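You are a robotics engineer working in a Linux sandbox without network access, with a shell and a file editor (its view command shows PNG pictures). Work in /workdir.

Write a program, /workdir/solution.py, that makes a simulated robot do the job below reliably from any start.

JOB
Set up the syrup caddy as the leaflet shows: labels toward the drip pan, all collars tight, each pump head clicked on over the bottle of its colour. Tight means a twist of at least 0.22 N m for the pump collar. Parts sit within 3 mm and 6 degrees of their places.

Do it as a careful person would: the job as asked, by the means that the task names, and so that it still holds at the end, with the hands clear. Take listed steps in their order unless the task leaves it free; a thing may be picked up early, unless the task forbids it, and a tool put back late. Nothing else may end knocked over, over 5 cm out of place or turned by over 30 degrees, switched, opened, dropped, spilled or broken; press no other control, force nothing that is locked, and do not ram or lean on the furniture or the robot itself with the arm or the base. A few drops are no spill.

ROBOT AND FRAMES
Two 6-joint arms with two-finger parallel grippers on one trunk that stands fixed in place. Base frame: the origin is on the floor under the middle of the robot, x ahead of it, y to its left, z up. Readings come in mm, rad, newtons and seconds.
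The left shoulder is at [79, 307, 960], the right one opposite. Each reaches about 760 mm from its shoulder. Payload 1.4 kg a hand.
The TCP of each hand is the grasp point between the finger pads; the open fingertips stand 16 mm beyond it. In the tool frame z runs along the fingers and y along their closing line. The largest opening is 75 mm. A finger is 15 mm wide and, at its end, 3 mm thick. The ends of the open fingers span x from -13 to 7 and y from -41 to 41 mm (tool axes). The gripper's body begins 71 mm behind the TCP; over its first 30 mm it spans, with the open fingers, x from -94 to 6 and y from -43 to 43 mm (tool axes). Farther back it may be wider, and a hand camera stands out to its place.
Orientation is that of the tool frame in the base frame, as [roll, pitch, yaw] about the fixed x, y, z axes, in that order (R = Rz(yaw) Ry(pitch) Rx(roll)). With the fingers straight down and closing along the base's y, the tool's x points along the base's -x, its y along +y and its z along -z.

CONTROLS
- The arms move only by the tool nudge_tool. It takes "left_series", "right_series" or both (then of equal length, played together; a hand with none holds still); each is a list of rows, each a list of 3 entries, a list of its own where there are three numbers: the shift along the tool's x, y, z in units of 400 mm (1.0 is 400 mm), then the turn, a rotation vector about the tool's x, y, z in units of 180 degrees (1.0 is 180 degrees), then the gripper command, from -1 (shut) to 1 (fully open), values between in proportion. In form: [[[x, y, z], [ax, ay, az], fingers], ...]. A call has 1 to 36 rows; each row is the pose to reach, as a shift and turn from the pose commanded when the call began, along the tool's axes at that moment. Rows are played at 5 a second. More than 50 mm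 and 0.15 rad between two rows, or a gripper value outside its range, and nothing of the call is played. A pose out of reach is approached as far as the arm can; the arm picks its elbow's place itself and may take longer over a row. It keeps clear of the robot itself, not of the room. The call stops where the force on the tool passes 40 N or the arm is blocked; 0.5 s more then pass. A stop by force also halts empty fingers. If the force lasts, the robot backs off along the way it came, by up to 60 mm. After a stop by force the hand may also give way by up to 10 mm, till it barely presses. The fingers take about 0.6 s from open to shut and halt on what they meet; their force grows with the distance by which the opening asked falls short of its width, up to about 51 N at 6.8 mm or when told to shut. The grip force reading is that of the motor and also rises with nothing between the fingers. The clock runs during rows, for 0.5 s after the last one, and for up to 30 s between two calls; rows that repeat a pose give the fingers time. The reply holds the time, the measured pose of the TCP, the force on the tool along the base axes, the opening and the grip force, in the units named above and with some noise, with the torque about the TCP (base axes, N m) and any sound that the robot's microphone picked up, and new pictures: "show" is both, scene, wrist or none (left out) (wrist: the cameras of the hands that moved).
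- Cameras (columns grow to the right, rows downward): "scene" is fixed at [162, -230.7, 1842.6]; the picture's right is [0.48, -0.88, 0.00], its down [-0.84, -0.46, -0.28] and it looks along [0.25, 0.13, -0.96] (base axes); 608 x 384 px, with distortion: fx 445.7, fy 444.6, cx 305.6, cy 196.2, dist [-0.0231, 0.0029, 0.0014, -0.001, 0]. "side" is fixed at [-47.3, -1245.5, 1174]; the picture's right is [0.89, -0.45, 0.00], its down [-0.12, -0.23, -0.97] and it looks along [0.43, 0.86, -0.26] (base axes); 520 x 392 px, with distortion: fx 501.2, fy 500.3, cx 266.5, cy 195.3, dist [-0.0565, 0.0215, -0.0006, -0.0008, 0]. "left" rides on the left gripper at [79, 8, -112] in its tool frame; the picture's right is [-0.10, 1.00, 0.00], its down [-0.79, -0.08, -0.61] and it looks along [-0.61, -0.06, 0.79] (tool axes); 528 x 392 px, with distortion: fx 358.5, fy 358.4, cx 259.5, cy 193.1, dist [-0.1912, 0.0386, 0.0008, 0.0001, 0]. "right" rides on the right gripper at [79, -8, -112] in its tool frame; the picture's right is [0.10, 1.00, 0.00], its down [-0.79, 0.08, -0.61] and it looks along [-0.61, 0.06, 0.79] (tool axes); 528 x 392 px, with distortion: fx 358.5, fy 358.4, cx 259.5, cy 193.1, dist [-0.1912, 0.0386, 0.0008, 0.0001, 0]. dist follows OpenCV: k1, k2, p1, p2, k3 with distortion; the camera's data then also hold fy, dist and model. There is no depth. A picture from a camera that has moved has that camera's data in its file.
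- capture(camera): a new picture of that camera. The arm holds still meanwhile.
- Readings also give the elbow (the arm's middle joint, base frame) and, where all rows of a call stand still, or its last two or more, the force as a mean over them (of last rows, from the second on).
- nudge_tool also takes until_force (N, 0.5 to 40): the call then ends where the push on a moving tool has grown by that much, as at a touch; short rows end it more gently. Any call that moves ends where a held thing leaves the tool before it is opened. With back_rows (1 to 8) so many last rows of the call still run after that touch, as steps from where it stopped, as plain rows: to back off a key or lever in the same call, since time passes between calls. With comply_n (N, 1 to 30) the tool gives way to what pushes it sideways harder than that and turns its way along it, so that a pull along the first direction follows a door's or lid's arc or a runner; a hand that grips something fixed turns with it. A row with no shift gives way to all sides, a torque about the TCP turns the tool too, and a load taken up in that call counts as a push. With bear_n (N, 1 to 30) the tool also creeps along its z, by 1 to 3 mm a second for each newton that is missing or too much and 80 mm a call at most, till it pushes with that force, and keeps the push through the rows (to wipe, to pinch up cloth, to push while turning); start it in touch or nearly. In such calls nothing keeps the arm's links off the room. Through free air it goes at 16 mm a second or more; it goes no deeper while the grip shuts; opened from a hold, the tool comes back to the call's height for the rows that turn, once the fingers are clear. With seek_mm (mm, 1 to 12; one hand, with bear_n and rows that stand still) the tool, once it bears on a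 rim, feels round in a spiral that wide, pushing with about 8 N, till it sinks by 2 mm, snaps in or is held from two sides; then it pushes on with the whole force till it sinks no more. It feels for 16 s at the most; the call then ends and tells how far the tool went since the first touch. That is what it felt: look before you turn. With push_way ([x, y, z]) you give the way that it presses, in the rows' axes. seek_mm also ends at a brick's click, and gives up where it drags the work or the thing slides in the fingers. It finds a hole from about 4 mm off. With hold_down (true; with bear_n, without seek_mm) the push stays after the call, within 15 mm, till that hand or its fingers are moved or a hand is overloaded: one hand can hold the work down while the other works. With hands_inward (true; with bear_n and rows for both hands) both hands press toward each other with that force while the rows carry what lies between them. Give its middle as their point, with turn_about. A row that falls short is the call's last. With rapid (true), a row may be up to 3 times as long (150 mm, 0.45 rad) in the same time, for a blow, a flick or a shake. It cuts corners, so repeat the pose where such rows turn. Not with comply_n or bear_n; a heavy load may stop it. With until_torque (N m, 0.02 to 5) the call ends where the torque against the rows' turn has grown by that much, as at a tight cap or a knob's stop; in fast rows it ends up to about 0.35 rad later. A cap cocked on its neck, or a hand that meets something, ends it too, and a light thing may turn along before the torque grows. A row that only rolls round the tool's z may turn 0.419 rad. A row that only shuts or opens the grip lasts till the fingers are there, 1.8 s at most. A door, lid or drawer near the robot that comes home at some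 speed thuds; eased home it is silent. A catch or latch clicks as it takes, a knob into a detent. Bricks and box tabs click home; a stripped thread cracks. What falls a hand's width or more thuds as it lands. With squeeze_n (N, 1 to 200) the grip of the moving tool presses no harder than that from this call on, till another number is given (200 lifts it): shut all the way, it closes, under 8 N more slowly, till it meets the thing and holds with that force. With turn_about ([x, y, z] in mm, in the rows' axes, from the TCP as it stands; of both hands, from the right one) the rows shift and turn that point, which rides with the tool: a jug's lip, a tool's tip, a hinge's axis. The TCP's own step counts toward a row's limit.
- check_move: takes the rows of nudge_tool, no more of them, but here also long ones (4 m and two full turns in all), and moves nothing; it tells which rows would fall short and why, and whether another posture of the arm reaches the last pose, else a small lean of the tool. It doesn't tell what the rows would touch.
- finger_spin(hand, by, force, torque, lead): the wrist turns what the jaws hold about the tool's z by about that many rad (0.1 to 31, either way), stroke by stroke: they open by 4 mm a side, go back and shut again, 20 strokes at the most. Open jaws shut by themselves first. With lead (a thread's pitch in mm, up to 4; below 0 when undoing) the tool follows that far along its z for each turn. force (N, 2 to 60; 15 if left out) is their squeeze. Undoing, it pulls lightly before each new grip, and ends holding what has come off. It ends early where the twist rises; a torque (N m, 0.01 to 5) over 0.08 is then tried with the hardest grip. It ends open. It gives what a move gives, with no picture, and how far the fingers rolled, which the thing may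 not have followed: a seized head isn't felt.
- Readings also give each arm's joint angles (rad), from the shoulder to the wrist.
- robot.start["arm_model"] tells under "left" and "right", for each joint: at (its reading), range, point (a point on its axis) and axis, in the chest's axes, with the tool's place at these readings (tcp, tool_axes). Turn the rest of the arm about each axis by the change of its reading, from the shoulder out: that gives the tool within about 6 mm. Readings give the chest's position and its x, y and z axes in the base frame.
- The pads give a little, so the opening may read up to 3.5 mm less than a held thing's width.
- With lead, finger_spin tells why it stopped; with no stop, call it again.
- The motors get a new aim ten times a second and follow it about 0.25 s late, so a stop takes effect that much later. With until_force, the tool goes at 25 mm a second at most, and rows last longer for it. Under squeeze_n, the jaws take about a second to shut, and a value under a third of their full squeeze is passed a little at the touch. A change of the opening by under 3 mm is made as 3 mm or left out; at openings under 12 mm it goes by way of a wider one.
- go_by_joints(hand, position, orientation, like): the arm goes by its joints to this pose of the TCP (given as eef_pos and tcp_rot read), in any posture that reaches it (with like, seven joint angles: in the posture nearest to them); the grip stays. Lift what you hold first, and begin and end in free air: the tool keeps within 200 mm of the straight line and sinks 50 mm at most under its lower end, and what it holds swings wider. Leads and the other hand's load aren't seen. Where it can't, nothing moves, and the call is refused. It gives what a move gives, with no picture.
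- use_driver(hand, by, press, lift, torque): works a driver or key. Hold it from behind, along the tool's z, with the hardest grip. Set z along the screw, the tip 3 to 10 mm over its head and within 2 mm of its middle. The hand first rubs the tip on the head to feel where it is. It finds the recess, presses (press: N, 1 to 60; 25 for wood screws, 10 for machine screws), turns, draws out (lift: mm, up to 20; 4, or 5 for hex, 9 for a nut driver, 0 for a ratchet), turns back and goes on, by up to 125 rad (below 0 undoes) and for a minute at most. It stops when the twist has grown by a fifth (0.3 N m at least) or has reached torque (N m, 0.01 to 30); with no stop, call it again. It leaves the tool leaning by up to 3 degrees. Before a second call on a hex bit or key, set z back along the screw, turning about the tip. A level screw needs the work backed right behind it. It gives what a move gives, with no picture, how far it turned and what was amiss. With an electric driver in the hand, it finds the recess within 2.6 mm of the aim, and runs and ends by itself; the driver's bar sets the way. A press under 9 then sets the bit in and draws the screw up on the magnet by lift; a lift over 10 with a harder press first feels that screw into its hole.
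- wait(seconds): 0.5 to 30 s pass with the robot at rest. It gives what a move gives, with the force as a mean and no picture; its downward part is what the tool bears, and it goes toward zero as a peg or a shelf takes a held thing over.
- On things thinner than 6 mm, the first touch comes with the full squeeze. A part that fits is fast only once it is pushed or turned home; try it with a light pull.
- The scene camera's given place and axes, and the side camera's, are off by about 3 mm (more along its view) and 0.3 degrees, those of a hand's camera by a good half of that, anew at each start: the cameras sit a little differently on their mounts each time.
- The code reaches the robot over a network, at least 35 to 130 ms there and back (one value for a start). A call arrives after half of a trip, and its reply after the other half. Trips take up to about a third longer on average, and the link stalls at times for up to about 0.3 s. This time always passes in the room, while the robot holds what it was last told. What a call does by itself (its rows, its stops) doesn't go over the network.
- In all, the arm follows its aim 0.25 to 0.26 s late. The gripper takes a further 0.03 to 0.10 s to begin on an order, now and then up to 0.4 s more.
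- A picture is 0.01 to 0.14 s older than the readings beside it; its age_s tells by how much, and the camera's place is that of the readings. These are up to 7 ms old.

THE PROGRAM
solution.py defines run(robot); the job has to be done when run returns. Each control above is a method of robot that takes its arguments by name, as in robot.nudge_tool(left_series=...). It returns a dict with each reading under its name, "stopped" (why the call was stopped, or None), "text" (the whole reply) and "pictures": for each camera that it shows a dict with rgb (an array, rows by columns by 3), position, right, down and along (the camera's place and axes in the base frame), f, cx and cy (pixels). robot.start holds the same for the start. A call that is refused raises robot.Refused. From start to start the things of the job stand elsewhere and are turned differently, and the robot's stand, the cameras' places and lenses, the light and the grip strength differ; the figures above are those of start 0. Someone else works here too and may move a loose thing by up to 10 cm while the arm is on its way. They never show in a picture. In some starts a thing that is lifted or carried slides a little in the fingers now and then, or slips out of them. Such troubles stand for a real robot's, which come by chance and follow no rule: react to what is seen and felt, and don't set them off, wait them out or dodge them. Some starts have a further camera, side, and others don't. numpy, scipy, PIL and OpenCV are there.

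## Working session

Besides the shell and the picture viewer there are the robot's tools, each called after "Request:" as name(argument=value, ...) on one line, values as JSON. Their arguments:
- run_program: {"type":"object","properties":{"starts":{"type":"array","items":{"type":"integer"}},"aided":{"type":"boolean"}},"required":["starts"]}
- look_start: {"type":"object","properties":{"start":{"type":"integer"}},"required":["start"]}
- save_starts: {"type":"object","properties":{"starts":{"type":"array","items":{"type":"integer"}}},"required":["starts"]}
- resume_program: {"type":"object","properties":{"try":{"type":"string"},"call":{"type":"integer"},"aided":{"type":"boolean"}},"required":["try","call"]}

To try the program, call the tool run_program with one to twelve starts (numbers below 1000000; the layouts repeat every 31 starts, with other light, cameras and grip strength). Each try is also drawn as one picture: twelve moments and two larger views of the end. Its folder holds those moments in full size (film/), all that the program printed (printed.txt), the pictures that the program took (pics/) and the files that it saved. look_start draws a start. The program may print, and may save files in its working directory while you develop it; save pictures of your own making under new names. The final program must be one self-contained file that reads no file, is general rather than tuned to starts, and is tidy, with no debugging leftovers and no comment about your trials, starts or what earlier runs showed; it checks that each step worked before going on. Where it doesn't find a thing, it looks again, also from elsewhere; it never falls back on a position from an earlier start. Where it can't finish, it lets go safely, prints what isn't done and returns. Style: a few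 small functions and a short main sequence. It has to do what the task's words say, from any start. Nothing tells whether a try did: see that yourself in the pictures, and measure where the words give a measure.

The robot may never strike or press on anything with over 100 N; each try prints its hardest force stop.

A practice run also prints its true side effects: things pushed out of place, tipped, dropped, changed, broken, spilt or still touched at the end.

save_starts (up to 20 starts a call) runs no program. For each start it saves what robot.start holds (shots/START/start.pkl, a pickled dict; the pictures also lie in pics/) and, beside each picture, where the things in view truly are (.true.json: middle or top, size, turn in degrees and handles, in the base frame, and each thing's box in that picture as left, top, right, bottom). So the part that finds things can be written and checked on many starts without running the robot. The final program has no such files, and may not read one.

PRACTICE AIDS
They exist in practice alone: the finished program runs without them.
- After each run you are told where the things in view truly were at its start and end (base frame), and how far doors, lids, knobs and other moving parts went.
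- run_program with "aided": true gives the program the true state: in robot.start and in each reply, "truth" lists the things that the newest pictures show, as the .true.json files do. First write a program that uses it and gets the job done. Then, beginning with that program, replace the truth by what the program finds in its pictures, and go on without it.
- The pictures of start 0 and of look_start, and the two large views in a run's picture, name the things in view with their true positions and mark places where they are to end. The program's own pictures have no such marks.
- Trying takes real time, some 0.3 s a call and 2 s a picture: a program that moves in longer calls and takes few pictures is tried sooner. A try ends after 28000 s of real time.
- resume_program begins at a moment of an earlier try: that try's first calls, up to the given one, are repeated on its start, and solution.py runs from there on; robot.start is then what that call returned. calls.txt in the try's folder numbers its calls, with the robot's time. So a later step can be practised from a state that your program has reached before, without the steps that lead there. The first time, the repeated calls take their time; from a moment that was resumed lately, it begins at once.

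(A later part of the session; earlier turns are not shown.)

```bash
cd /workdir && cat src/50_arm.py src/60_plan.py
```

```text
# ---------------------------------------------------------------- an arm

TIP = np.array([1.0, 0.0, 16.0])
STIFFNESS = np.array([80, 80, 80, 10, 10, 10]) * 1000.0
FRICTION = np.array([4.5, 13, 9.5, 7, 7.5, 6]) / 1000
BACKLASH = np.array([3.6, 0.8, 0.3, 0.2, 1.3, 1.2]) / 1000
WOBBLE = np.array([1.5, 1.2, 1.2, 2, 2, 2]) / 1000
WEIGHT = {"bottle": 2.2, "pan": 0.8}


class Failed(Exception):
    """A step did not work."""


class Stopped(Failed):
    """The robot stopped a move before its end."""


class Arm:
    """Moves one arm by true poses: the readings are corrected by the estimated errors of its joints."""

    lost = False

    def __init__(self, robot, side, belief):
        self.robot, self.side, self.s, self.belief = robot, side, SIDES[side], belief
        self.foot = Frame(belief, flat(60, 300 * self.s, 920), spread(3, 3, 0.007, 0.004))
        self.zero = belief.slot([0.012, 0.012, 0.012, 0.05, 0.04, 0.05])
        self.wobble = belief.slot(WOBBLE)
        self.q, self.play, self.bias, self.friction = None, np.zeros(6), np.zeros(6), FRICTION
        self.grip, self.held, self.heard = 1.0, None, ""
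        self.note(robot.start)
        self.command = self.reading
        mount = inv(self.reading) @ camera_pose(robot.start["pictures"][side])
        self.camera = Frame(belief, mount, spread(1.5, 3, 0.0025, 0.0025), self)

    def note(self, reply):
        self.opening, self.moment = reply[f"{self.side}_width"], reply[f"{self.side}_moment"]
        self.heard += "".join(line for line in reply.get("text", "").splitlines() if line.startswith("heard"))
        turn = Rotation.from_euler("xyz", reply[f"{self.side}_tcp_rot"]).as_matrix()
        self.reading, self.joints = pose(turn, reply[f"{self.side}_eef_pos"]), reply[f"{self.side}_joint angles"]
        q = inverse(self.s, self.reading)
        if self.q is not None:
            self.play = np.clip(self.play - (q - self.q), -BACKLASH, BACKLASH)
            moved = np.abs(q - self.q).max()
            self.belief.fade(self.wobble, WOBBLE, np.exp(-moved / 0.3 - 0.15 * min(moved / 0.005, 1)))
        self.q = q

    def error(self, q):
        """What the joints' true angles have over their readings."""
        sag = [0, 0.003 * (0.6 + np.sin(q[1])), 0.005, 0, 0, 0]
        return self.belief.x[self.zero] + self.belief.x[self.wobble] + sag

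    def mounting(self):
        return self.foot.pose() @ inv(self.foot.guess)

    def pose(self):
        return self.mounting() @ forward(self.s, self.q + self.play + self.error(self.q))[0]

    def jacobian(self):
        J, screws = self.foot.jacobian(), forward(self.s, self.q + self.error(self.q))[1]
        J[:, self.zero] = J[:, self.wobble] = screws
        return J

    def angles(self, T):
        """The readings that the joints have at a true pose."""
        q = inverse(self.s, inv(self.mounting()) @ T)
        return q - self.error(q)

    def slack(self, T):
        """How far the joints stay from their limits at a true pose."""
        q = inverse(self.s, T) - self.belief.x[self.zero]
        return min((q - LOW).min(), (HIGH - q).min())

    def picture(self):
        data = self.robot.capture(camera=self.side)["pictures"][self.side]
        return Picture(data, self.camera, self.opening)

    def send(self, poses, **options):
        """Plays commanded poses, as the robot reckons them."""
        path = [self.command]
        for T in poses:
            path += between(path[-1], T, 48, 0.145)
        for k in range(1, len(path), 36):
            steps = [untwist(inv(self.command) @ T) for T in path[k:k + 36]]
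            rows = [[list(d[:3] / 400), list(d[3:] / np.pi), float(self.grip)] for d in steps]
            reply = self.robot.nudge_tool(**{f"{self.side}_series": rows}, **options)
            self.note(reply)
            self.command = path[k:k + 36][-1]
            if reply["stopped"] or "out of reach" in reply["text"]:
                self.resume()
                raise Stopped(reply["stopped"] or "the pose is out of reach")

    def resume(self):
        """Commands the pose that the arm has reached."""
        self.command = forward(self.s, self.q + self.bias)[0]
        angles = Rotation.from_matrix(self.command[:3, :3]).as_euler("xyz")
        try:
            self.note(self.robot.go_by_joints(hand=self.side, position=list(self.command[:3, 3]),
                                              orientation=list(angles), like=list(self.joints)))
        except self.robot.Refused:
            self.command = self.reading

    def spring(self, q, force):
        """The joint offsets that make the finger tips bear their load and press with a force (N, base axes)."""
        T, screws = forward(self.s, q + self.error(q))
        force = force + UP * (WEIGHT.get(self.held.kind, 0) if self.held else 0)
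        return screws.T @ np.r_[force, np.cross(carry(T, TIP), force)] / STIFFNESS

    def follow(self, path, forces=(0, 0, 0), **options):
        """Goes along true poses, each joint led by its friction; gives the joints' shortfall and last ways."""
        rows, way, last = [], np.zeros(6), self.q + self.play
        for T, force in zip(path, np.broadcast_to(forces, (len(path), 3))):
            q = self.angles(T)
            way, last = np.clip(way + (q - last) / 0.0008, -1, 1), q
            motor = q + BACKLASH * way - self.play * (1 - np.abs(way))
            rows.append(forward(self.s, motor + self.bias + self.friction * way + self.spring(q, force))[0])
        self.send(rows + rows[-1:], **options)
        return motor - self.q, way

    def line(self, stops, step):
        """Poses from here through the stops, slowing down toward the end."""
        path = [self.pose()]
        for T in stops:
            path += between(path[-1], T, step, min(step / 200, 0.13))
        rest = untwist(inv(path[-1]) @ path[-2])
        if norm(rest[:3]) + 200 * norm(rest[3:]) > 6:
            path[-1:-1] = [path[-1] @ twist(rest * share) for share in (0.4, 0.1)]
        return path[1:]

    def glide(self, stops, step=30.0):
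        """Goes through free air, and learns from it how the joints trail their commands."""
        start = self.q
        short, way = self.follow(self.line(stops, step))
        if np.abs(short).max() > 0.1:
            self.resume()
            raise Stopped("the arm fell short")
        gain = 0.4 + 0.5 * min(np.abs(self.q - start).max() / 0.3, 1)
        self.bias = np.clip(self.bias + gain * short * np.abs(way), -0.04, 0.04)
        self.friction = np.clip(self.friction + (0.9 - gain) / 4 * short * way, 0.5 * FRICTION, 1.8 * FRICTION)

    def miss(self, T, point=TIP):
        return carry(T, point) - carry(self.pose(), point)

    def settle(self, T, point=TIP, within=1.0, tries=3):
        """Brings a point of the tool's frame to where it is at the pose T."""
        for _ in range(tries):
            if norm(self.miss(T, point) * [1, 1, 0.5]) < within:
                break
            self.glide([T], 8)

    def press(self, T, force, rows=4):
        """Builds up a force at the finger tips while they stay at a pose."""
        self.follow([T] * rows, np.outer(np.linspace(0.4, 1, rows), force))

    def bear(self, T, force):
        """Raises the push at a pose to a force; leading the joints by most of it keeps it straight down."""
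        ramp = np.minimum(force + np.arange(-7, 5), force)
        self.follow([T] * len(ramp), np.outer(ramp, -0.6 * UP), bear_n=force, push_way=list(-self.command[2, :3]))

    def relax(self):
        """Takes the push off what the hand touches."""
        self.follow([self.pose()])

    def fingers(self, opening, **options):
        self.grip = min(opening / 37.5 - 1, 1)
        self.send([self.command] * 2, **options)


# ---------------------------------------------------------------- planning

FINGER_BALLS = np.array([[4, 1.5, 14, 2], [-2, 1.5, 14, 2], [3, 3, 2, 3], [-13, 3, 2, 3], [2, 4, -10, 4],
                         [-23, 4, -10, 4], [-1, 7, -25, 7], [-33, 7, -25, 7], [-4, 10, -42, 10], [-24, 10, -42, 10],
                         [-46, 10, -42, 10], [-6, 12, -58, 12], [-30, 12, -58, 12], [-60, 12, -60, 12],
                         [-84, 12, -66, 12]], float)
HAND_BALLS = np.array([[x, y, -84, 16] for x in (-10, -44, -78) for y in (-32, 0, 32)]
                      + [[-44, 0, z, 42] for z in (-120, -160, -200, -240)]
                      + [[79, 0, -112, 25], [45, 0, -112, 12], [15, 0, -112, 12]], float)
TIP_HEIGHT = {"pan": 11, "bottle": 68, "pump": 107, "collar": 4.5, "head": 11}
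GRIP_WIDTH = {"pan": 40, "bottle": 46, "pump": 14, "collar": 35.5, "head": 27, "caddy": 31}
GRIP_ROOM = {"pan": 16, "bottle": 20, "pump": 18, "collar": 16, "head": 16}
TURNS = {"pan": 2, "bottle": 1, "pump": 24, "collar": 24, "head": 1}
MOST_TILT = {"pan": 36, "bottle": 36, "pump": 51, "collar": 31, "head": 16}
WAY_IN = {"pan": 20, "bottle": 38, "pump": 108, "collar": 48, "head": 22}
DIP = 8 * DEG


def hand_balls(opening):
    """Balls (x, y, z, radius) that fill the hand, in the tool's frame."""
    finger = FINGER_BALLS + [0, opening / 2, 0, 0]
    return np.vstack([finger, finger * [1, -1, 1, 1], HAND_BALLS])


def load_balls(thing, T):
    """Balls that fill a thing which has the pose T in the tool's frame."""
    balls = []
    for x, y, z0, z1, a, b, _, _ in thing.shape.solids:
        r = min(a, b, (z1 - z0) / 2, 8)
        spans = [np.linspace(m - h + r, m + h - r, int((h - r) / 8 + 1.8)) for m, h in
                 ((x, a), (y, b), ((z0 + z1) / 2, (z1 - z0) / 2))]
        grid = np.stack(np.meshgrid(*spans), -1).reshape(-1, 3)
        balls.append(np.c_[carry(T, grid), np.full(len(grid), r)])
    return np.vstack(balls)


def clearance(obstacles, poses, balls, most=40.0):
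    """For each tool pose, the least gap between the balls and the obstacles (shape, pose)."""
    points = np.stack([carry(T, balls[:, :3]) for T in poses])
    gaps = np.full(points.shape[:2], most)
    radii = np.broadcast_to(balls[:, 3], gaps.shape)
    for shape, T in obstacles:
        local = carry(inv(T), points)
        near = norm(local - shape.middle, axis=-1) < shape.radius + radii + most
        if near.any():
            gaps[near] = np.minimum(gaps[near], shape.distance(local[near]) - radii[near])
    return gaps.min(1)


def by_tip(place, yaw, tilt):
    """The tool pose that has the finger tips at a place."""
    return pointing(place, yaw, tilt) @ pose(None, -TIP)


def backed_off(T, by):
    """The tool pose drawn back and up."""
    return shifted(T, by * unit(0.4 * UP - T[:3, 2]))


def grasps(kind):
    """The tool poses, in a part's frame, in which it can be held."""
    yaws = {"bottle": (0, 90, 180, 270), "head": (90, 270, 60, 120, 240, 300)}.get(kind, (0,))
    shifts = (0, -20, 20, -40, 40) if kind == "pan" else (0,)
    return [by_tip((x, 0, TIP_HEIGHT[kind]), yaw * DEG, tilt * DEG)
            for tilt in range(0, 55, 5) for yaw in yaws for x in shifts]


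GRASPS = {kind: grasps(kind) for kind in TIP_HEIGHT}


def tilt_of(T):
    """How far a tool pose leans from straight down."""
    return np.arccos(min(-T[2, 2], 1))


def awkwardness(grasp):
    """A cost for steep leans and for grips off the middle."""
    return (tilt_of(grasp) - 0.2) ** 2 * 2 + norm(carry(grasp, TIP)[:2]) / 40


def strain(arm, poses):
    """A cost that grows toward the ends of the arm's reach."""
    least = min(arm.slack(T) for T in poses)
    return 0.25 / least if least > 0.1 else np.inf


def stance(arm, thing, grasp, place, rise, obstacles, opening):
    """The cheapest way (cost, pose of the part) to hold a part at a place and draw it up by rise."""
    turns = TURNS[thing.kind]
    places = [place @ flat(yaw=2 * np.pi * k / turns) for k in range(turns)]
    costs = [strain(arm, [P @ grasp, shifted(P @ grasp, UP * rise), backed_off(P @ grasp, 55)]) for P in places]
    best = np.inf, None
    for k in np.argsort(costs):
        if costs[k] >= best[0]:
            break
        T = places[k] @ grasp
        path = [T, shifted(T, UP * rise / 2), backed_off(T, 25), backed_off(T, 55)]
        gap = clearance(obstacles, path, hand_balls(opening)).min()
        if gap > 0.5 and costs[k] + 4 / (gap + 1) < best[0]:
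            best = costs[k] + 4 / (gap + 1), places[k]
    return best
```

```bash
cd /workdir && cat src/70_cell.py src/75_moves.py
```

```text
# ---------------------------------------------------------------- the robot at the table

TABLE_TOP = Shape([box(600, 0, TABLE - 100, TABLE, 500, 900)])
BODY = Shape([box(40, 0, 700, 856, 130, 433), box(-20, 0, 800, 2000, 43, 43, 43)]
             + [box(60, y, 800, 1250, 58, 58, 58) for y in (-300, 300)])
LEAFLETS = Shape([box(10, 0, 0, 290, 10, 700), box(-20, 0, 240, 290, 40, 700)])
RACK_HOLES = [flat(x, 0, 12) for x in (-60, 0, 60)]
SLIDE = np.diag(np.square([6, 0.3, 6, 0.01, 0.2, 0.01]))
TABLE_DEPTH, TABLE_WIDTH = 380, 645
FOUND = {"caddy": 0.95, "rack": 0.85, "pan": 0.95, "bottle": 0.75, "pump": 1.1, "collar": 1.15, "head": 0.85}


class Cell:
    """The two arms and what is known of the parts."""

    def __init__(self, robot):
        self.robot, self.belief = robot, Belief()
        self.arms, self.active = [Arm(robot, side, self.belief) for side in SIDES], None
        self.camera = Frame(self.belief, camera_pose(robot.start["pictures"]["scene"]), spread(4, 5, 0.007, 0.007))
        self.caddy, self.rack, self.pan = (Thing(self.belief, kind) for kind in ("caddy", "rack", "pan"))
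        self.bottles, self.heads = ([Thing(self.belief, kind, c) for c in POCKETS] for kind in ("bottle", "head"))
        self.collars, self.pumps = ([Thing(self.belief, kind) for _ in POCKETS] for kind in ("collar", "pump"))
        self.parts = [self.caddy, self.rack, self.pan, *self.bottles, *self.heads, *self.collars, *self.pumps]
        for pump, hole in zip(self.pumps, RACK_HOLES):
            pump.put(hole, spread(1.5, 1, 0.02, 0), self.rack)
        self.low, self.high, self.sides = np.array([150.0, -600.0]), np.array([750.0, 600.0]), None

    @property
    def things(self):
        return [t for t in self.parts if not t.lost]

    def obstacles(self, *without):
        return [(t.shape, t.pose()) for t in self.things if t not in without] + [
            (LEAFLETS, pose(rot([0, 0.25, 0]), (self.high[0], 0, TABLE))), (BODY, np.eye(4)),
            (TABLE_TOP, np.eye(4))]

    def room(self, points, obstacles):
        """How far a cloud of points stays from obstacles and from the table's front and back."""
        gaps = [points[..., 0] - self.low[0] + 8, self.high[0] - points[..., 0] + 10]
        return np.min(gaps + [shape.distance(carry(inv(T), points)) for shape, T in obstacles], (0, -1))

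    def overview(self):
        """A picture of the whole table, with the arms out of the way."""
        self.retire()
        picture = Picture(self.robot.capture(camera="scene")["pictures"]["scene"], self.camera)
        balance(picture, self.things)
        return picture

    def spot(self, picture, thing, near=None):
        """Seeks a part on the table, near a place or anywhere, and takes it to be where it shows."""
        low, high = (self.low, self.high) if near is None else np.clip([near - 125, near + 125], self.low, self.high)
        others = [t for t in self.things if not t.rests_on(thing)]
        standing = [(t.shape, t.pose()) for t in others]
        group = [t for t in self.parts if t.rests_on(thing)]
        from_above = picture.camera is self.camera
        forms = ["bottle", "lying bottle"] if thing.kind == "bottle" and thing.lost and from_above else [thing.form]
        found = [v for form in forms for v in find(picture, form, group, around(picture, thing, others), low, high)
                 if v[0] > FOUND[thing.kind] and self.room(carry(v[2], SHAPES[form].footprint), standing) > -5]
        _, form, T = max(found, key=lambda v: v[0], default=(0, None, None))
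        if form and (thing.lost or norm(T[:2, 3] - thing.pose()[:2, 3]) > 4):
            thing.put(T, spread(12, 0.3, 0.002, 0.1))
            thing.form, thing.faces = form, np.zeros(4)
            self.belief.update(thing.relative(picture.camera)[1], np.diag([0.16, 0.16, 0, 0, 0, 100]), np.zeros(6))
            thing.agreement = measure(picture, thing, self.things)

    def look(self, arm):
        """Takes a hand picture, measures everything in it and seeks what is no longer in its place."""
        picture = arm.picture()
        for thing in self.things:
            grip = adjoint(inv(thing.local()))
            thing.agreement = measure(picture, thing, self.things, grip @ SLIDE @ grip.T if thing is arm.held else None)
        balance(picture, self.things)
        for thing in self.things:
            if thing.parent is None and thing not in (self.caddy, self.rack) and (thing.agreement or 1) < 0.43:
                self.spot(picture, thing, thing.pose()[:2, 3])
        for bottle in self.bottles:
            if not bottle.lost and bottle.form == "bottle" and (bottle.agreement or 0) > 0.4:
                read_faces(picture, bottle, self.things)
        return picture

    def travel(self, arm, goal, opening=None):
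        if self.active is not arm:
            self.retire()
        self.active = arm
        if opening is not None and abs(opening - arm.opening) > 2:
            arm.fingers(opening)
        arm.glide(route(arm, goal, self.obstacles(arm.held)), 25 if arm.held else 40)

    def park(self, arm):
        aside = pointing((210, 495 * arm.s, 1010), 52 * DEG * arm.s, 0.2)
        arm.glide(route(arm, aside, self.obstacles(arm.held)), 25 if arm.held else 45)

    def retire(self):
        if self.active:
            self.park(self.active)
        self.active = None


def waypoints(s, start, goal):
    """Poses above both ends of a way, above the joints' way between them, and before the shoulder."""
    found = [pointing((330, 230 * s, z), -0.25 * s, 0.3) for z in (960, 1030)]
    for T in (start, goal):
        inward = unit(np.r_[[60, 300 * s] - T[:2, 3], 0])
        steps = [(0, 0), (60, 0), (130, 0), (60, 80), (60, -80)]
        found += [shifted(T, UP * up + inward * back + np.cross(UP, inward) * aside)
                  for up in (0, 40, 80, 130, 190) for back, aside in steps][1:]
    for q in np.linspace(inverse(s, start), inverse(s, goal), 4):
        found += [forward(s, q - [0, up, 0, 0, 0, 0])[0] for up in (0.15, 0.35)]
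    return found


def detour(nodes, penalty):
    """The cheapest way from the first pose to the second by way of others; legs are checked as they come up."""
    places, turns = np.array([T[:3, 3] for T in nodes]), np.array([T[:3, :3].ravel() for T in nodes])
    cost = 3 + np.hypot(norm(places - places[:, None], axis=2) / 12, norm(turns - turns[:, None], axis=2) * 12)
    unchecked = np.ones(cost.shape, bool)
    for _ in range(900):
        total, before = dijkstra(cost, indices=0, return_predecessors=True)
        way = [1]
        while way[0]:
            way.insert(0, before[way[0]])
        legs = [leg for leg in zip(way, way[1:]) if unchecked[leg]]
        if total[1] > 220:
            break
        if not legs:
            return [nodes[k] for k in way[1:]]
        for i, j in legs:
            cost[i, j] += penalty(between(nodes[i], nodes[j], 12, 0.06))
            unchecked[i, j] = False
    raise Failed("there is no free way for the hand")


def route(arm, goal, obstacles):
    """Poses through which the hand and its load get to the goal with room to spare."""
    start, balls = arm.pose(), hand_balls(arm.opening)
    if arm.held:
        balls = np.vstack([balls, load_balls(arm.held, arm.held.local())])
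    ends = clearance(obstacles, [start, goal], balls)
    least = min(0.07, arm.slack(start), arm.slack(goal)) - 0.01

    def penalty(path):
        if min(arm.slack(T) for T in path[::2]) < least:
            return 1e4
        places = np.array([T[:3, 3] for T in path])
        need = np.minimum(22, np.minimum(*[gap - 2 + 0.25 * norm(places - T[:3, 3], axis=1)
                                           for gap, T in zip(ends, (start, goal))]))
        return 15 * max(0, (need - clearance(obstacles, path, balls)).max())

    if penalty(between(start, goal, 12, 0.06)) == 0:
        return [goal]
    return detour([start, goal] + [T for T in waypoints(arm.s, start, goal) if penalty([T]) < 90], penalty)


# ---------------------------------------------------------------- looking round

def viewpoints(cell, target, distance, arms):
    """Poses (cost, arm, pose) from which a hand's camera sees a target just above the fingers."""
    found, obstacles = [], cell.obstacles()
    for arm in arms:
        ahead = np.arctan2(target[1] - 300 * arm.s, target[0] - 60)
        sight = arm.camera.guess[:3, 3] + distance * np.array([-np.sin(0.35), 0, np.cos(0.35)])
        for aside in np.arange(-120, 121, 20) * DEG:
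            for tilt in np.arange(0, 61, 10) * DEG:
                T = pointing(target, ahead + aside, tilt) @ pose(None, -sight)
                cost = strain(arm, [T]) + abs(aside) / 2 + abs(tilt - 0.3) + (arm is not cell.active) / 2
                if cost < np.inf and T[2, 3] > TABLE + 150 and clearance(obstacles, [T], hand_balls(75))[0] > 25:
                    found.append((cost, arm, T))
    return sorted(found, key=lambda v: v[0])


def look_at(cell, target, distance, arms=None):
    views = viewpoints(cell, target, distance, arms or [arm for arm in cell.arms if not arm.held])
    if not views:
        raise Failed("no hand gets a view of the place")
    cell.travel(*views[0][1:], 75)
    return cell.look(views[0][1])


def look_in_seat(cell, thing):
    """Looks whether a part that was lost over a seat is in that seat."""
    parent, T = thing.last_seat
    locate(cell, parent)
    if norm((parent.pose() @ T)[:2, 3] - thing.last_place) < 30:
        thing.put(T, spread(2, 2, 0.02, 0.1), parent)
        look_at(cell, carry(thing.pose(), thing.shape.middle), 280)
        if thing.agreement is None or thing.missing:
            thing.lose()


def locate(cell, thing):
    """Seeks a part that is lost: in its seat, with the scene camera, then with the hands from place to place."""
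    if thing.lost and thing.parent:
        locate(cell, thing.parent)
    if thing.lost and thing.last_seat:
        look_in_seat(cell, thing)
    if thing.lost:
        cell.spot(cell.overview(), thing)
    places = [(cell.low[0] + x, y) for y in np.linspace(cell.low[1] + 60, 420, 6) for x in (100, 280)]
    for place in ([] if thing.last_place is None else [thing.last_place]) + places:
        if thing.lost:
            cell.spot(look_at(cell, np.r_[place, TABLE], 340), thing)
    if thing.lost:
        raise Failed(f"the {thing.name} is nowhere to be seen")


def calibrate(cell, arm):
    """Learns the errors of an arm from views of the caddy and of the parts near the arm."""
    loose = np.array([t.pose()[:3, 3] for t in cell.things if t.parent is None and t is not cell.rack])
    nearest = loose[np.argsort(np.abs(loose[:, 1] - 300 * arm.s))[:4]].mean(0)
    for target, distance in ((cell.caddy.pose()[:3, 3], 380), (nearest, 320)):
        views = viewpoints(cell, target, distance, [arm])
        for _, _, T in views[:16:5]:
            cell.travel(arm, T, 75)
            before, picture = (cell.belief.x.copy(), cell.belief.P.copy()), arm.picture()
            for thing in sorted(cell.things, key=lambda t: norm(t.pose()[:3, 3] - target) - t.shape.radius):
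                thing.agreement = measure(picture, thing, cell.things)
            if np.median([t.agreement for t in cell.things if t.agreement is not None] or 0) > 0.42:
                balance(picture, cell.things)
                break
            cell.belief.x, cell.belief.P = before


def survey(cell):
    """Finds the parts and the bounds of the table, and calibrates the arms."""
    for arm in cell.arms:
        cell.park(arm)
    picture = cell.overview()
    cell.low[0] = front_edge(picture)
    cell.high[0] = cell.low[0] + TABLE_DEPTH
    for thing in cell.parts:
        if thing.lost and not thing.parent:
            cell.spot(picture, thing)
        if thing is cell.rack and not thing.lost:
            cell.low[1] = thing.pose()[1, 3] - 30
    locate(cell, cell.caddy)
    for arm in cell.arms:
        calibrate(cell, arm)
    for thing in cell.parts:
        locate(cell, thing)
    cell.sides = cell.rack.pose()[1, 3] + np.array([10, TABLE_WIDTH])


# ---------------------------------------------------------------- choosing grips

Hold = namedtuple("Hold", "cost arm grip pose")
Move = namedtuple("Move", "cost arm grip start end final")


@contextmanager
def supposing(poses):
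    """Plans as if some loose parts stood at other poses, or (None) were not there."""
    guesses = {thing: thing.guess for thing in poses}
    for thing, T in poses.items():
        thing.guess = None if T is None else T @ inv(thing.pose()) @ thing.guess
    yield
    for thing, guess in guesses.items():
        thing.guess = guess


def cheapest(options):
    return min(options, key=lambda v: v[0], default=None)


def holds(cell, thing, place, rise, room, like=None):
    """The ways to hold a part at a place, the cheapest first; like limits them to the grips of other holds."""
    obstacles, grasps, found = cell.obstacles(thing), GRASPS[thing.kind], []
    everything = [(arm, grip) for arm in cell.arms for grip in range(len(grasps))]
    for arm, grip in everything if like is None else [(hold.arm, hold.grip) for hold in like[:24]]:
        cost, turned = stance(arm, thing, grasps[grip], place, rise, obstacles, GRIP_WIDTH[thing.kind] + room)
        if turned is not None:
            found.append(Hold(cost + awkwardness(grasps[grip]), arm, grip, turned))
    return sorted(found, key=lambda hold: hold.cost)


def lift_of(thing):
    return WAY_IN[thing.kind] if thing.parent else 25


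def picks_of(cell, thing):
    return holds(cell, thing, thing.pose(), lift_of(thing), GRIP_ROOM[thing.kind])


def puts_of(cell, thing, goal):
    grasps = GRASPS[thing.kind]
    puts = holds(cell, thing, goal, WAY_IN[thing.kind], 3 if thing is cell.pan else 8)
    if thing is cell.pan:
        dipped = goal @ pose(rot([DIP, 0, 0])) @ inv(goal)
        puts = [hold for hold in puts if hold.arm.slack(dipped @ hold.pose @ grasps[hold.grip]) > 0.15]
    excess = [tilt_of(grasps[hold.grip]) - MOST_TILT[thing.kind] * DEG for hold in puts]
    puts = [hold._replace(cost=hold.cost + (over > 0) * (4 + 20 * over)) for hold, over in zip(puts, excess)]
    return sorted(puts, key=lambda hold: hold.cost)


def pairs(picks, puts):
    return [Move(a.cost + b.cost, a.arm, a.grip, a.pose, b.pose, True)
            for a in picks for b in puts if (a.arm, a.grip) == (b.arm, b.grip)]


def free_spots(cell, thing, kept=()):
    """For a few roomy places on the table, the poses in which a part can stand there."""
    grid = np.array([[x, y, TABLE] for x in range(260, 541, 20) for y in np.arange(*cell.sides, 20)], float)
    turns = [flat(yaw=yaw * DEG) for yaw in range(0, 360 // TURNS[thing.kind], 30)]
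    points = np.stack([grid[:, None] + carry(T, thing.shape.footprint) for T in turns], 1)
    room = cell.room(points, [(t.shape, t.pose()) for t in cell.things if t is not thing])
    room[points[..., 1].max(-1) > cell.sides[1]] = 0
    if kept:
        room[cell.room(points, kept) < 23] = 0
    most = room.max(1)
    cost = np.abs(grid[:, 0] - 380) + 0.5 * np.abs(grid[:, 1]) - 4 * np.minimum(most, 60) + 100 * (most < 22)
    cost[most < 12] = np.inf
    for _ in range(14):
        k = cost.argmin()
        if cost[k] < np.inf:
            yield [shifted(T, grid[k]) for T, gap in zip(turns, room[k]) if gap >= min(22, most[k] - 2)]
        cost[norm(grid - grid[k], axis=1) < 60] = np.inf


def stopover(cell, thing, puts=(), kept=()):
    """The cheapest move to a spot clear of the shapes in kept, with the cost of going on to one of the puts."""
    picks, moves = picks_of(cell, thing), []
    enough = sum(found[0].cost for found in (picks, puts) if found) + 4
    for spots in free_spots(cell, thing, kept):
        for spot in spots:
            onward = cheapest(pairs(holds(cell, thing, spot, 25, GRIP_ROOM[thing.kind], puts), puts))
            if onward or not puts:
                moves += [move._replace(cost=move.cost + 1 + (onward.cost if puts else 0), final=False)
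                          for move in pairs(picks, holds(cell, thing, spot, 25, 14, picks))]
        if moves and cheapest(moves).cost < enough:
            break
    return cheapest(moves)


def next_move(cell, thing, goal):
    """The move of a part to its goal, or to a spot on the way where the grip is changed."""
    picks, puts = picks_of(cell, thing), puts_of(cell, thing, goal)
    move = cheapest(pairs(picks, puts))
    if thing.kind != "pump" and picks and puts and (not move or move.cost > picks[0].cost + puts[0].cost + 3):
        move = cheapest(filter(None, (move, stopover(cell, thing, puts))))
    return move


def hinders(other, thing, move):
    """Whether another part stands in the way of a move, or of the hand that makes it."""
    hand = [backed_off(T @ GRASPS[thing.kind][move.grip], by) for T in (move.start, move.end) for by in (0, 55)]
    gap = thing.shape.distance(carry(inv(move.end) @ other.pose(), other.shape.footprint)).min()
    return gap < 23 or clearance([(other.shape, other.pose())], hand, hand_balls(60)).min() < 5
```

```bash
cd /workdir && cat src/80_steps.py
```

```text
# ---------------------------------------------------------------- picking up and setting down

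SQUEEZE = {"pan": 30, "bottle": 40, "pump": 30, "collar": 30, "head": 200}


def confirm(cell, thing, expected):
    """Makes sure that the last picture showed a thing about where it was expected."""
    if thing.agreement is None or thing.missing:
        if thing.parent:
            cell.belief.loosen(thing.slot, spread(3, 3, 0.02, 0.05))
            look_at(cell, carry(thing.pose(), thing.shape.middle), 300)
        if thing.missing or not thing.parent:
            (thing.base if thing.base.missing else thing).lose()
        raise Failed(f"the {thing.name} does not show where it was")
    off = untwist(inv(expected) @ thing.pose())
    if norm(off[:3]) > 12 or abs(off[5]) > 0.3:
        raise Failed(f"the {thing.name} has moved")


def reach_for(cell, arm, thing, target, opening):
    """Brings the open hand to the pose that target() gives, looking twice at the thing on the way."""
    expected = thing.pose()
    cell.travel(arm, backed_off(target(), 55), opening)
    cell.look(arm)
    confirm(cell, thing, expected)
    arm.glide([backed_off(target(), 24)], 14)
    cell.look(arm)
    confirm(cell, thing, expected)
    arm.settle(backed_off(target(), 24), within=3)
    arm.glide([target()], 9)
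    arm.settle(target(), within=1.5, tries=2)


def gripped(arm, thing):
    return abs(arm.opening - GRIP_WIDTH[thing.kind] + 1.5) < 4.5


def take_hold(arm, thing, turn):
    """Lets a gripped part ride on the hand: the pads have centred it and set it upright between them."""
    T = inv(arm.pose()) @ thing.pose() @ turn
    axis = unit(T[:3, 2] * [1, 0, 1])
    T[:3, :3] = rot(np.cross(T[:3, 2], axis)) @ T[:3, :3]
    if thing.kind in ("pan", "bottle"):
        T = T @ flat(yaw=np.pi / 4 - (np.arctan2(T[1, 0], T[1, 1]) + np.pi / 4) % (np.pi / 2))
    T[1, 3] = 0
    thing.note_seat()
    thing.put(T, spread(1.2, 1.2, 0.015, 0.03), arm)
    arm.held, thing.form = thing, thing.kind


def grip(cell, thing, arm, grasp, start):
    """Grips a part; start is that one of its like-looking poses to which the grasp belongs."""
    turn = inv(thing.pose()) @ start
    reach_for(cell, arm, thing, lambda: thing.pose() @ turn @ grasp, GRIP_WIDTH[thing.kind] + GRIP_ROOM[thing.kind])
    arm.fingers(0, squeeze_n=SQUEEZE[thing.kind])
    if not gripped(arm, thing):
        raise Failed(f"the fingers missed the {thing.name}")
    take_hold(arm, thing, turn)


def pick(cell, thing, move):
    rise = lift_of(thing)
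    grip(cell, thing, move.arm, GRASPS[thing.kind][move.grip], move.start)
    move.arm.glide([shifted(move.arm.pose(), UP * rise)], 12)


def look_holding(cell, arm):
    if not gripped(arm, arm.held):
        raise Failed(f"the {arm.held.name} has left the fingers")
    cell.look(arm)


def check_caddy(cell):
    """Makes sure that the last picture showed the caddy, or something on it, where it was."""
    measured = [t for t in cell.things if t.base is cell.caddy and t.agreement is not None]
    if measured and all(t.missing for t in measured):
        cell.caddy.lose()
        raise Failed("the caddy has moved")


def open_and_withdraw(arm, opening):
    arm.relax()
    arm.held = None
    arm.fingers(opening)
    arm.glide([backed_off(arm.pose(), 55)], 14)


def let_go(cell, arm, parent, T, doubt, room):
    """Opens the fingers by room, draws back and checks that the part is at the pose T on its parent."""
    thing = arm.held
    thing.put(T, doubt, parent)
    open_and_withdraw(arm, arm.opening + room)
    expected = thing.pose()
    cell.look(arm)
    confirm(cell, thing, expected)


def set_down(cell, arm, spot):
    thing = arm.held
    cell.travel(arm, shifted(spot @ inv(thing.local()), UP * 20))
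    look_holding(cell, arm)
    T = spot @ inv(thing.local())
    arm.glide([shifted(T, UP * 6)], 8)
    arm.follow(arm.line([shifted(T, UP * -2)], 3), -1.5 * UP)
    P = thing.pose()
    let_go(cell, arm, None, flat(*P[:2, 3], TABLE, yaw_of(P)), spread(2, 0.3, 0.002, 0.04), 16)


def move_aside(cell, thing, move):
    """Carries out a move to a spot on the table; tells whether there was one."""
    if move:
        pick(cell, thing, move)
        set_down(cell, move.arm, move.end)
    return bool(move)


def with_room(cell, thing, plan, kept=()):
    """The move that plan() gives. If it gives none, the small parts that hinder one are first moved aside."""
    move = plan()
    if move:
        return move
    loose = [t for t in cell.things if t.parent is None and t not in (thing, cell.caddy, cell.rack, cell.pan)]
    with supposing(dict.fromkeys(loose)):
        move = plan()
    for other in loose:
        if move and hinders(other, thing, move):
            move_aside(cell, other, stopover(cell, other, kept=[*kept, (thing.shape, move.end)]))
    return plan()


def fetch(cell, thing, goal):
    """Gets a part into a grip in which it can be put at goal(); gives the arm and the turn it will have there."""
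    for _ in range(4):
        move = with_room(cell, thing, lambda: next_move(cell, thing, goal()))
        if move and move.final:
            turn = inv(goal()) @ move.end
            pick(cell, thing, move)
            return move.arm, turn
        if not move_aside(cell, thing, move):
            break
    raise Failed(f"there is no way to reach the {thing.name} or its place")


# ---------------------------------------------------------------- fitting parts together

RIMS = {"pan": [(7, 0)], "bottle": [(30, 0)], "pump": [(100, 0), (28, 72)], "collar": [(38, 0), (11, 15)],
        "head": [(12, 0)]}
PECKS = [(0, 0), (0, 0), (1.5, 0), (-1.5, 0), (0, 1.5), (0, -1.5)]
SEATED = {"pan": spread(0.7, 1, 0.005, 0.004), "bottle": spread(0.8, 0.7, 0.004, 0.03),
          "pump": spread(0.7, 1, 0.01, 0), "collar": spread(0.7, 1.5, 0.01, 0), "head": spread(0.5, 1, 0.01, 0.07)}


class Fitting:
    """A held part on its way into the seat whose pose seat() gives."""

    def __init__(self, cell, arm, seat):
        self.cell, self.arm, self.thing, self.seat = cell, arm, arm.held, seat

    def at(self, height, x=0.0, y=0.0):
        return self.seat() @ flat(x, y, height) @ inv(self.thing.local())

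    def offset(self, lead=0):
        """Where the part's axis, at the height lead, is from the seat."""
        return carry(inv(self.seat()) @ self.thing.pose(), UP * lead)

    def height(self):
        return self.offset()[2]

    def line_up(self, target, lead=0):
        """Brings the part just over a rim, to target(gap), minding its axis at the height lead."""
        self.arm.glide([target(9)], 8)
        look_holding(self.cell, self.arm)
        check_caddy(self.cell)
        point = carry(self.thing.local(), UP * lead)
        self.arm.settle(target(9), point, 1, 2)
        self.arm.glide([target(4)], 2.5)
        self.arm.settle(target(4), point, 0.7, 2)

    def passes(self, rim, T):
        """Whether the part sinks past a rim under a light push; a head then has to stand a firm one."""
        head = self.thing.kind == "head"
        for force in (5, 9) if head else (4,):
            if self.height() > rim - 4:
                self.arm.press(T, -force * UP)
        return self.height() < rim - 4 and (not head or self.push())

    def enter(self, rim, lead):
        """Gets the part past a rim that it meets at that height, trying round about if it lands on it."""
        drift = np.zeros(2)
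        for peck in PECKS:
            x, y = peck - drift
            self.line_up(lambda gap: self.at(rim + gap, x, y), lead)
            self.arm.follow(self.arm.line([self.at(rim - 6, x, y)], 1.5))
            drift += (self.offset(lead)[:2] - peck) / 2
            if self.passes(rim, self.at(rim - 6, x, y)):
                return
            self.arm.relax()
        raise Failed(f"the {self.thing.name} does not go in")

    def sink(self):
        for rim, lead in RIMS[self.thing.kind]:
            self.enter(rim, lead)
        self.arm.follow(self.arm.line([self.at(-2)], 3))
        for force in (2, 5, 5):
            self.arm.press(self.at(-2), -force * UP)
            if self.height() < 2.5:
                return
        raise Failed(f"the {self.thing.name} does not go all the way down")

    def dip(self):
        """Dips the pan's front edge into the recess, slides it to the wall and lays the pan flat."""
        turn = flat(yaw=np.pi * (self.seat()[:3, 1] @ self.cell.caddy.pose()[:3, 1] < 0))

        def edge_at(x, y, z, roll=DIP):
            dipped = pose(rot([roll, 0, 0]), (x, y - 20, z)) @ flat(0, 20)
            return self.seat() @ turn @ dipped @ turn @ inv(self.thing.local())

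        for y in (3, 4.5, 2):
            self.line_up(lambda gap: edge_at(0, y, 7 + gap))
            axes = (self.seat() @ turn)[:3, :3]
            for place, force in (((0, y, 1), (0, 0, -2)), ((3, y, 1), (2, 0, -2)), ((-3, y, 1), (-2, 0, -2)),
                                 ((0, -1.5, 1), (0, -2.5, -2)), ((0, -1, -1, 0), (0, -1.5, -3))):
                self.arm.follow(self.arm.line([edge_at(*place)], 2), axes @ force)
            for sideways in ((0, 0), (2, 1), (-2, -1), (2, -1), (-2, 1)):
                self.arm.press(self.at(-1.5), axes @ (*sideways, -3))
                if self.height() < 1.5:
                    return
            self.arm.relax()
        raise Failed("the pan does not go into its recess")

    def push(self):
        """Pushes a head till it snaps on, as long as it is on its stem; tells whether it is."""
        self.arm.heard, on_stem = "", True
        with suppress(Stopped):
            for force in (14, 22, 30, 30):
                if on_stem and "snap" not in self.arm.heard:
                    self.arm.bear(self.at(0), force)
                    on_stem = -12 < self.height() < 5.5
            self.arm.resume()
        self.thing.clicked = "snap" in self.arm.heard
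        if self.height() < -12:
            raise Failed(f"the {self.thing.name} has slid off its stem")
        return on_stem or self.thing.clicked

    def carry_out(self):
        """Takes the part to its seat and fits it; draws it out again if it does not go in."""
        kind, seat = self.thing.kind, self.seat()
        self.cell.travel(self.arm, self.at(WAY_IN[kind] + 4))
        try:
            if kind == "head":
                self.enter(*RIMS[kind][0])
            elif kind == "pan":
                self.dip()
            else:
                self.sink()
        except Failed:
            self.arm.relax()
            self.arm.glide([shifted(self.arm.pose(), UP * (seat[2, 3] + WAY_IN[kind] - self.thing.pose()[2, 3]))], 8)
            raise


def sits(thing, parent, T):
    """Whether a part is at the pose T on its parent, or at one that looks the same."""
    if thing.parent is not parent:
        return False
    off, turns = inv(T) @ thing.local(), TURNS[thing.kind]
    return norm(off[:3, 3]) < 3 and abs(wrap(yaw_of(off) * turns)) / turns < 5 * DEG


def install(cell, thing, parent, T):
    """Puts a part into its seat, which has the pose T on the parent."""
    if sits(thing, parent, T):
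        return
    arm, turn = fetch(cell, thing, lambda: parent.pose() @ T)
    thing.last_seat = parent, T @ turn
    Fitting(cell, arm, lambda: parent.pose() @ T @ turn).carry_out()
    let_go(cell, arm, parent, T @ turn, SEATED[thing.kind], 5 if thing is cell.pan else 12)
    if thing is cell.pan:
        thing.put(T @ turn, spread(4, 2, 0.02, 0.02), parent)
        look_at(cell, thing.pose()[:3, 3], 300)
    if thing.missing or not sits(thing, parent, T):
        raise Failed(f"the {thing.name} does not sit right")


def refit(cell, head, T):
    """Takes a new grip on a head that sits on its stem, turns it to the pose T and pushes it home."""
    pump, hold = head.parent, cheapest(puts_of(cell, head, head.pose()))
    if not hold:
        raise Failed(f"there is no way to reach the {head.name}")
    grip(cell, head, hold.arm, GRASPS["head"][hold.grip], hold.pose)
    fitting = Fitting(cell, hold.arm, lambda: pump.pose() @ T)
    hold.arm.follow(hold.arm.line([fitting.at(fitting.height())], 4))
    if not head.clicked:
        fitting.push()
    let_go(cell, hold.arm, pump, T, SEATED["head"], 12)


def front_face(cell, bottle):
    """The face that bears a bottle's label; the hands look round the bottle till that is clear."""
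    for attempt in range(6):
        faces, T = label_candidates(bottle), bottle.pose()
        if len(faces) == 1:
            return faces[0]
        views = []
        for cost, arm, view in viewpoints(cell, carry(T, UP * 65), 260, cell.arms):
            back = inv(view @ arm.camera.guess)
            for k in faces:
                hidden = any(shape.hides(carry(inv(P) @ T @ quarter(k), LABEL), inv(back @ P)[:3, 3]).mean() > 0.3
                             for shape, P in cell.obstacles(bottle))
                if facing(back @ T @ quarter(k)) > 0.35 and not hidden:
                    views.append((cost - 4 * facing(back @ T @ quarter(k)), arm, view))
        if views and attempt != 3:
            cell.travel(*cheapest(views)[1:], 75)
            cell.look(cell.active)
        else:
            move_aside(cell, bottle, stopover(cell, bottle))
    raise Failed(f"the label of the {bottle.name} is not to be seen")


# ---------------------------------------------------------------- screwing a collar on

PITCH, MOST_TURN = 2.0, 26
TIGHT = 0.45  # N m as read: the 0.22 that is asked for, and room for the joints' friction


def strokes(cell, collar):
    """The arm, its lean and the longest run of headings (falling) through which it can turn a collar."""
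    place, obstacles, runs = collar.pose()[:3, 3] + UP * TIP_HEIGHT["collar"], cell.obstacles(collar), []
    yaws = np.arange(180, -181, -10) * DEG
    for arm in cell.arms:
        for tilt in (15, 10, 20, 25, 30, 35, 40):
            poses = [by_tip(place, yaw, tilt * DEG) for yaw in yaws]
            good = np.array([arm.slack(T) > 0.2 and arm.slack(backed_off(T, 55)) > 0.03 for T in poses])
            good &= clearance(obstacles, poses, hand_balls(48)) > 2
            for span in np.split(np.arange(len(yaws)), np.flatnonzero(np.diff(good)) + 1):
                if good[span[0]] and len(span) > 3:
                    runs.append((abs(tilt - 15) / 4 - len(span) - (arm is cell.active), arm, tilt * DEG, yaws[span]))
    if not runs:
        raise Failed("there is no room to turn the collar")
    return cheapest(runs)[1:]


class Screwing:
    """A hand that turns a collar, stroke by stroke."""

    def __init__(self, cell, collar):
        self.collar = collar
        self.arm, self.tilt, yaws = strokes(cell, collar)
        self.first, self.middle, self.last = yaws[0], yaws[len(yaws) // 2], yaws[-1]

    def at(self, yaw):
        return by_tip(self.collar.pose()[:3, 3] + UP * TIP_HEIGHT["collar"], yaw, self.tilt)

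    def arc(self, a, b):
        return [self.at(yaw) for yaw in np.linspace(a, b, int(abs(a - b) / 0.125) + 2)[1:]]

    def swing_back(self, yaw):
        self.arm.fingers(48)
        self.arm.follow(self.arc(yaw, self.first))
        self.arm.settle(self.at(self.first), within=2, tries=1)

    def end_stroke(self):
        """Notes how far the collar has gone down its thread, and swings back for the next stroke."""
        turned = (self.first - yaw_of(self.arm.pose()) + 0.3) % (2 * np.pi) - 0.3
        self.collar.guess = shifted(self.collar.guess, -UP * turned * PITCH / (2 * np.pi))
        self.swing_back(self.first - turned)

    def run_down(self):
        """A stroke with a light grip; tells whether the collar has met its seat."""
        self.arm.fingers(0, squeeze_n=14)
        if not gripped(self.arm, self.collar):
            raise Failed("the fingers missed the collar")
        try:
            self.arm.follow(self.arc(self.first, self.last), until_torque=0.15)
        except Stopped:
            return True
        return False

    def wrench(self):
        """A short stroke with the hardest grip; tells whether it has reached the full twist."""
        self.arm.fingers(0, squeeze_n=200)
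        for yaw in np.arange(self.first, max(self.last, self.first - 60 * DEG), -6 * DEG)[1:]:
            self.arm.follow([self.at(yaw)])
            if self.arm.moment[2] > TIGHT:
                return True
        return False


def tighten(cell, collar):
    """Runs a collar down its thread, then twists it tight."""
    hand = Screwing(cell, collar)
    reach_for(cell, hand.arm, collar, lambda: hand.at(hand.middle), 50)
    hand.swing_back(hand.middle)
    for _ in range(int(MOST_TURN / (hand.first - hand.last)) + 4):
        if hand.run_down():
            hand.end_stroke()
            if hand.wrench():
                break
        hand.end_stroke()
    else:
        raise Failed("the collar does not get tight")
    open_and_withdraw(hand.arm, 48)
    cell.belief.loosen(collar.slot, spread(0.5, 1.5, 0.01, 0))
    cell.belief.loosen(collar.parent.slot, spread(0.6, 0, 0.003, 0.04))
    cell.look(hand.arm)


# ---------------------------------------------------------------- bringing the caddy within reach

CADDY_GRASPS = [by_tip((x, 28, 28), yaw * DEG, tilt * DEG) for x in (-39, 39) for yaw in (90, 270)
                for tilt in (25, 35, 45)]


def distance_out(place, arms):
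    return min(np.hypot(place[0] - 60, place[1] - 300 * arm.s) for arm in arms)


def pan_puts(cell, T):
    """The ways to put the pan in if the caddy stood at the pose T."""
    with supposing({cell.caddy: T}):
        return puts_of(cell, cell.pan, T @ flat(*RECESS))


def overreach(cell, T):
    """By about how much the caddy at the pose T stands too far off for the hands to fit the next parts."""
    if cell.pan.parent is not cell.caddy:
        return 30 * max(min([hold.cost for hold in pan_puts(cell, T)] + [10]) - 2.5, 0)
    pockets = carry(T, np.array(list(POCKETS.values()), float))
    by_rack = [min(cell.arms, key=lambda arm: distance_out(cell.rack.pose()[:2, 3], [arm]))]
    return max(0, *(max(distance_out(p, cell.arms) - 465, distance_out(p, by_rack) - 560) for p in pockets))


def sweep(cell, goal):
    return [cell.caddy.pose()] + between(cell.caddy.pose(), goal, 20, 1)


def in_the_way(cell, goal):
    """The loose things that the caddy would come near on its way to the goal."""
    backs, found = [inv(T) for T in sweep(cell, goal)], []
    for thing in cell.things:
        if thing.parent is None and thing is not cell.caddy:
            rim = carry(thing.pose(), thing.shape.footprint)
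            gaps = cell.caddy.shape.distance(np.stack([carry(back, rim) for back in backs])).min(1)
            if gaps.min() < min(20, gaps[0] - 3):
                found.append(thing)
    return found


def near_place(cell, fixed):
    """The best place for the caddy: within easy reach, well on the table, and with little in the way."""
    T = cell.caddy.pose()
    best = 3 * overreach(cell, T), T
    for x, y in sorted(((x, y) for x in range(0, -261, -15) for y in range(-200, 201, 20)), key=norm):
        goal, cost = shifted(T, (x, y, 0)), 20 + 0.15 * np.hypot(x, y)
        corner = carry(goal, cell.caddy.shape.footprint).min(0)
        if cost < best[0] and goal[0, 3] > 330 and corner[0] > cell.low[0] + 20 and corner[1] > cell.sides[0] - 30:
            cost += sum(np.inf if t in fixed else 100 if t is cell.pan else 45 for t in in_the_way(cell, goal))
            if cost < best[0]:
                best = cheapest([best, (cost + 3 * overreach(cell, shifted(goal, (8, 0, 0))), goal)])
    return best[1]


def caddy_hold(cell, goal):
    """The arm and the grasp with which the caddy can be taken all the way to the goal."""
    obstacles, options = cell.obstacles(*[t for t in cell.things if t.rests_on(cell.caddy)]), []
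    for arm in cell.arms:
        for grasp in CADDY_GRASPS:
            path = [T @ grasp for T in sweep(cell, goal)]
            path += [backed_off(path[0], 55), backed_off(path[-1], 55)]
            gap = clearance(obstacles, path, hand_balls(46)).min()
            options.append((strain(arm, path) + 20 / max(gap, 1e-3) + abs(tilt_of(grasp) - 0.7), arm, grasp))
    cost, arm, grasp = cheapest(options)
    if cost > 20:
        raise Failed("no hand can get at the caddy")
    return arm, grasp


def haul(arm, caddy, shift):
    """Eases the gripped caddy's weight and pulls it along, the harder the more it trails."""
    end, way, pull = shifted(arm.pose(), shift), unit(shift), 5.0
    for _ in range(int(norm(shift) / 30) + 6):
        left = arm.miss(end) @ way
        if left < 8 or not gripped(arm, caddy):
            break
        aim = shifted(end, -way * max(left - 30, 0))
        arm.follow(arm.line([aim], 6), 5 * UP + pull * way)
        pull = np.clip(pull + 0.1 * arm.miss(aim) @ way, 0, 14)


def drag(cell, goal):
    """Takes the caddy by a wall between two pockets and slides it to the goal."""
    caddy, (arm, grasp) = cell.caddy, caddy_hold(cell, goal)
    reach_for(cell, arm, caddy, lambda: caddy.pose() @ grasp, 46)
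    arm.fingers(0, squeeze_n=200)
    if not gripped(arm, caddy):
        caddy.lose()
        raise Failed("the fingers missed the caddy")
    try:
        haul(arm, caddy, (goal[:3, 3] - caddy.pose()[:3, 3]) * [1, 1, 0])
    finally:
        arm.relax()
        T = flat(yaw=yaw_of(arm.pose()) - yaw_of(grasp))
        place = carry(arm.pose(), TIP) - carry(T @ grasp, TIP)
        caddy.put(shifted(T, [*place[:2], TABLE]), spread(5, 0.3, 0.002, 0.04))
    open_and_withdraw(arm, 46)
    expected = caddy.pose()
    cell.look(arm)
    confirm(cell, caddy, expected)
    look_at(cell, caddy.pose()[:3, 3], 340, [arm])


def clear_away(cell, thing, goal):
    """Moves a part off the caddy's way to the goal; tells whether there was room for it."""
    kept = [(cell.caddy.shape, T) for T in sweep(cell, goal)]
    puts = pan_puts(cell, goal) if thing is cell.pan else ()
    return move_aside(cell, thing, with_room(cell, thing, lambda: stopover(cell, thing, puts, kept), kept))


def bring_near(cell):
    """Clears the way and slides the caddy to where the hands can work over it."""
    fixed = [cell.rack]
    for _ in range(10):
        goal = near_place(cell, fixed)
        if np.allclose(goal, cell.caddy.pose()):
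            return
        blocking = in_the_way(cell, goal)
        if not blocking:
            drag(cell, goal)
        elif not clear_away(cell, blocking[0], goal):
            fixed.append(blocking[0])
```

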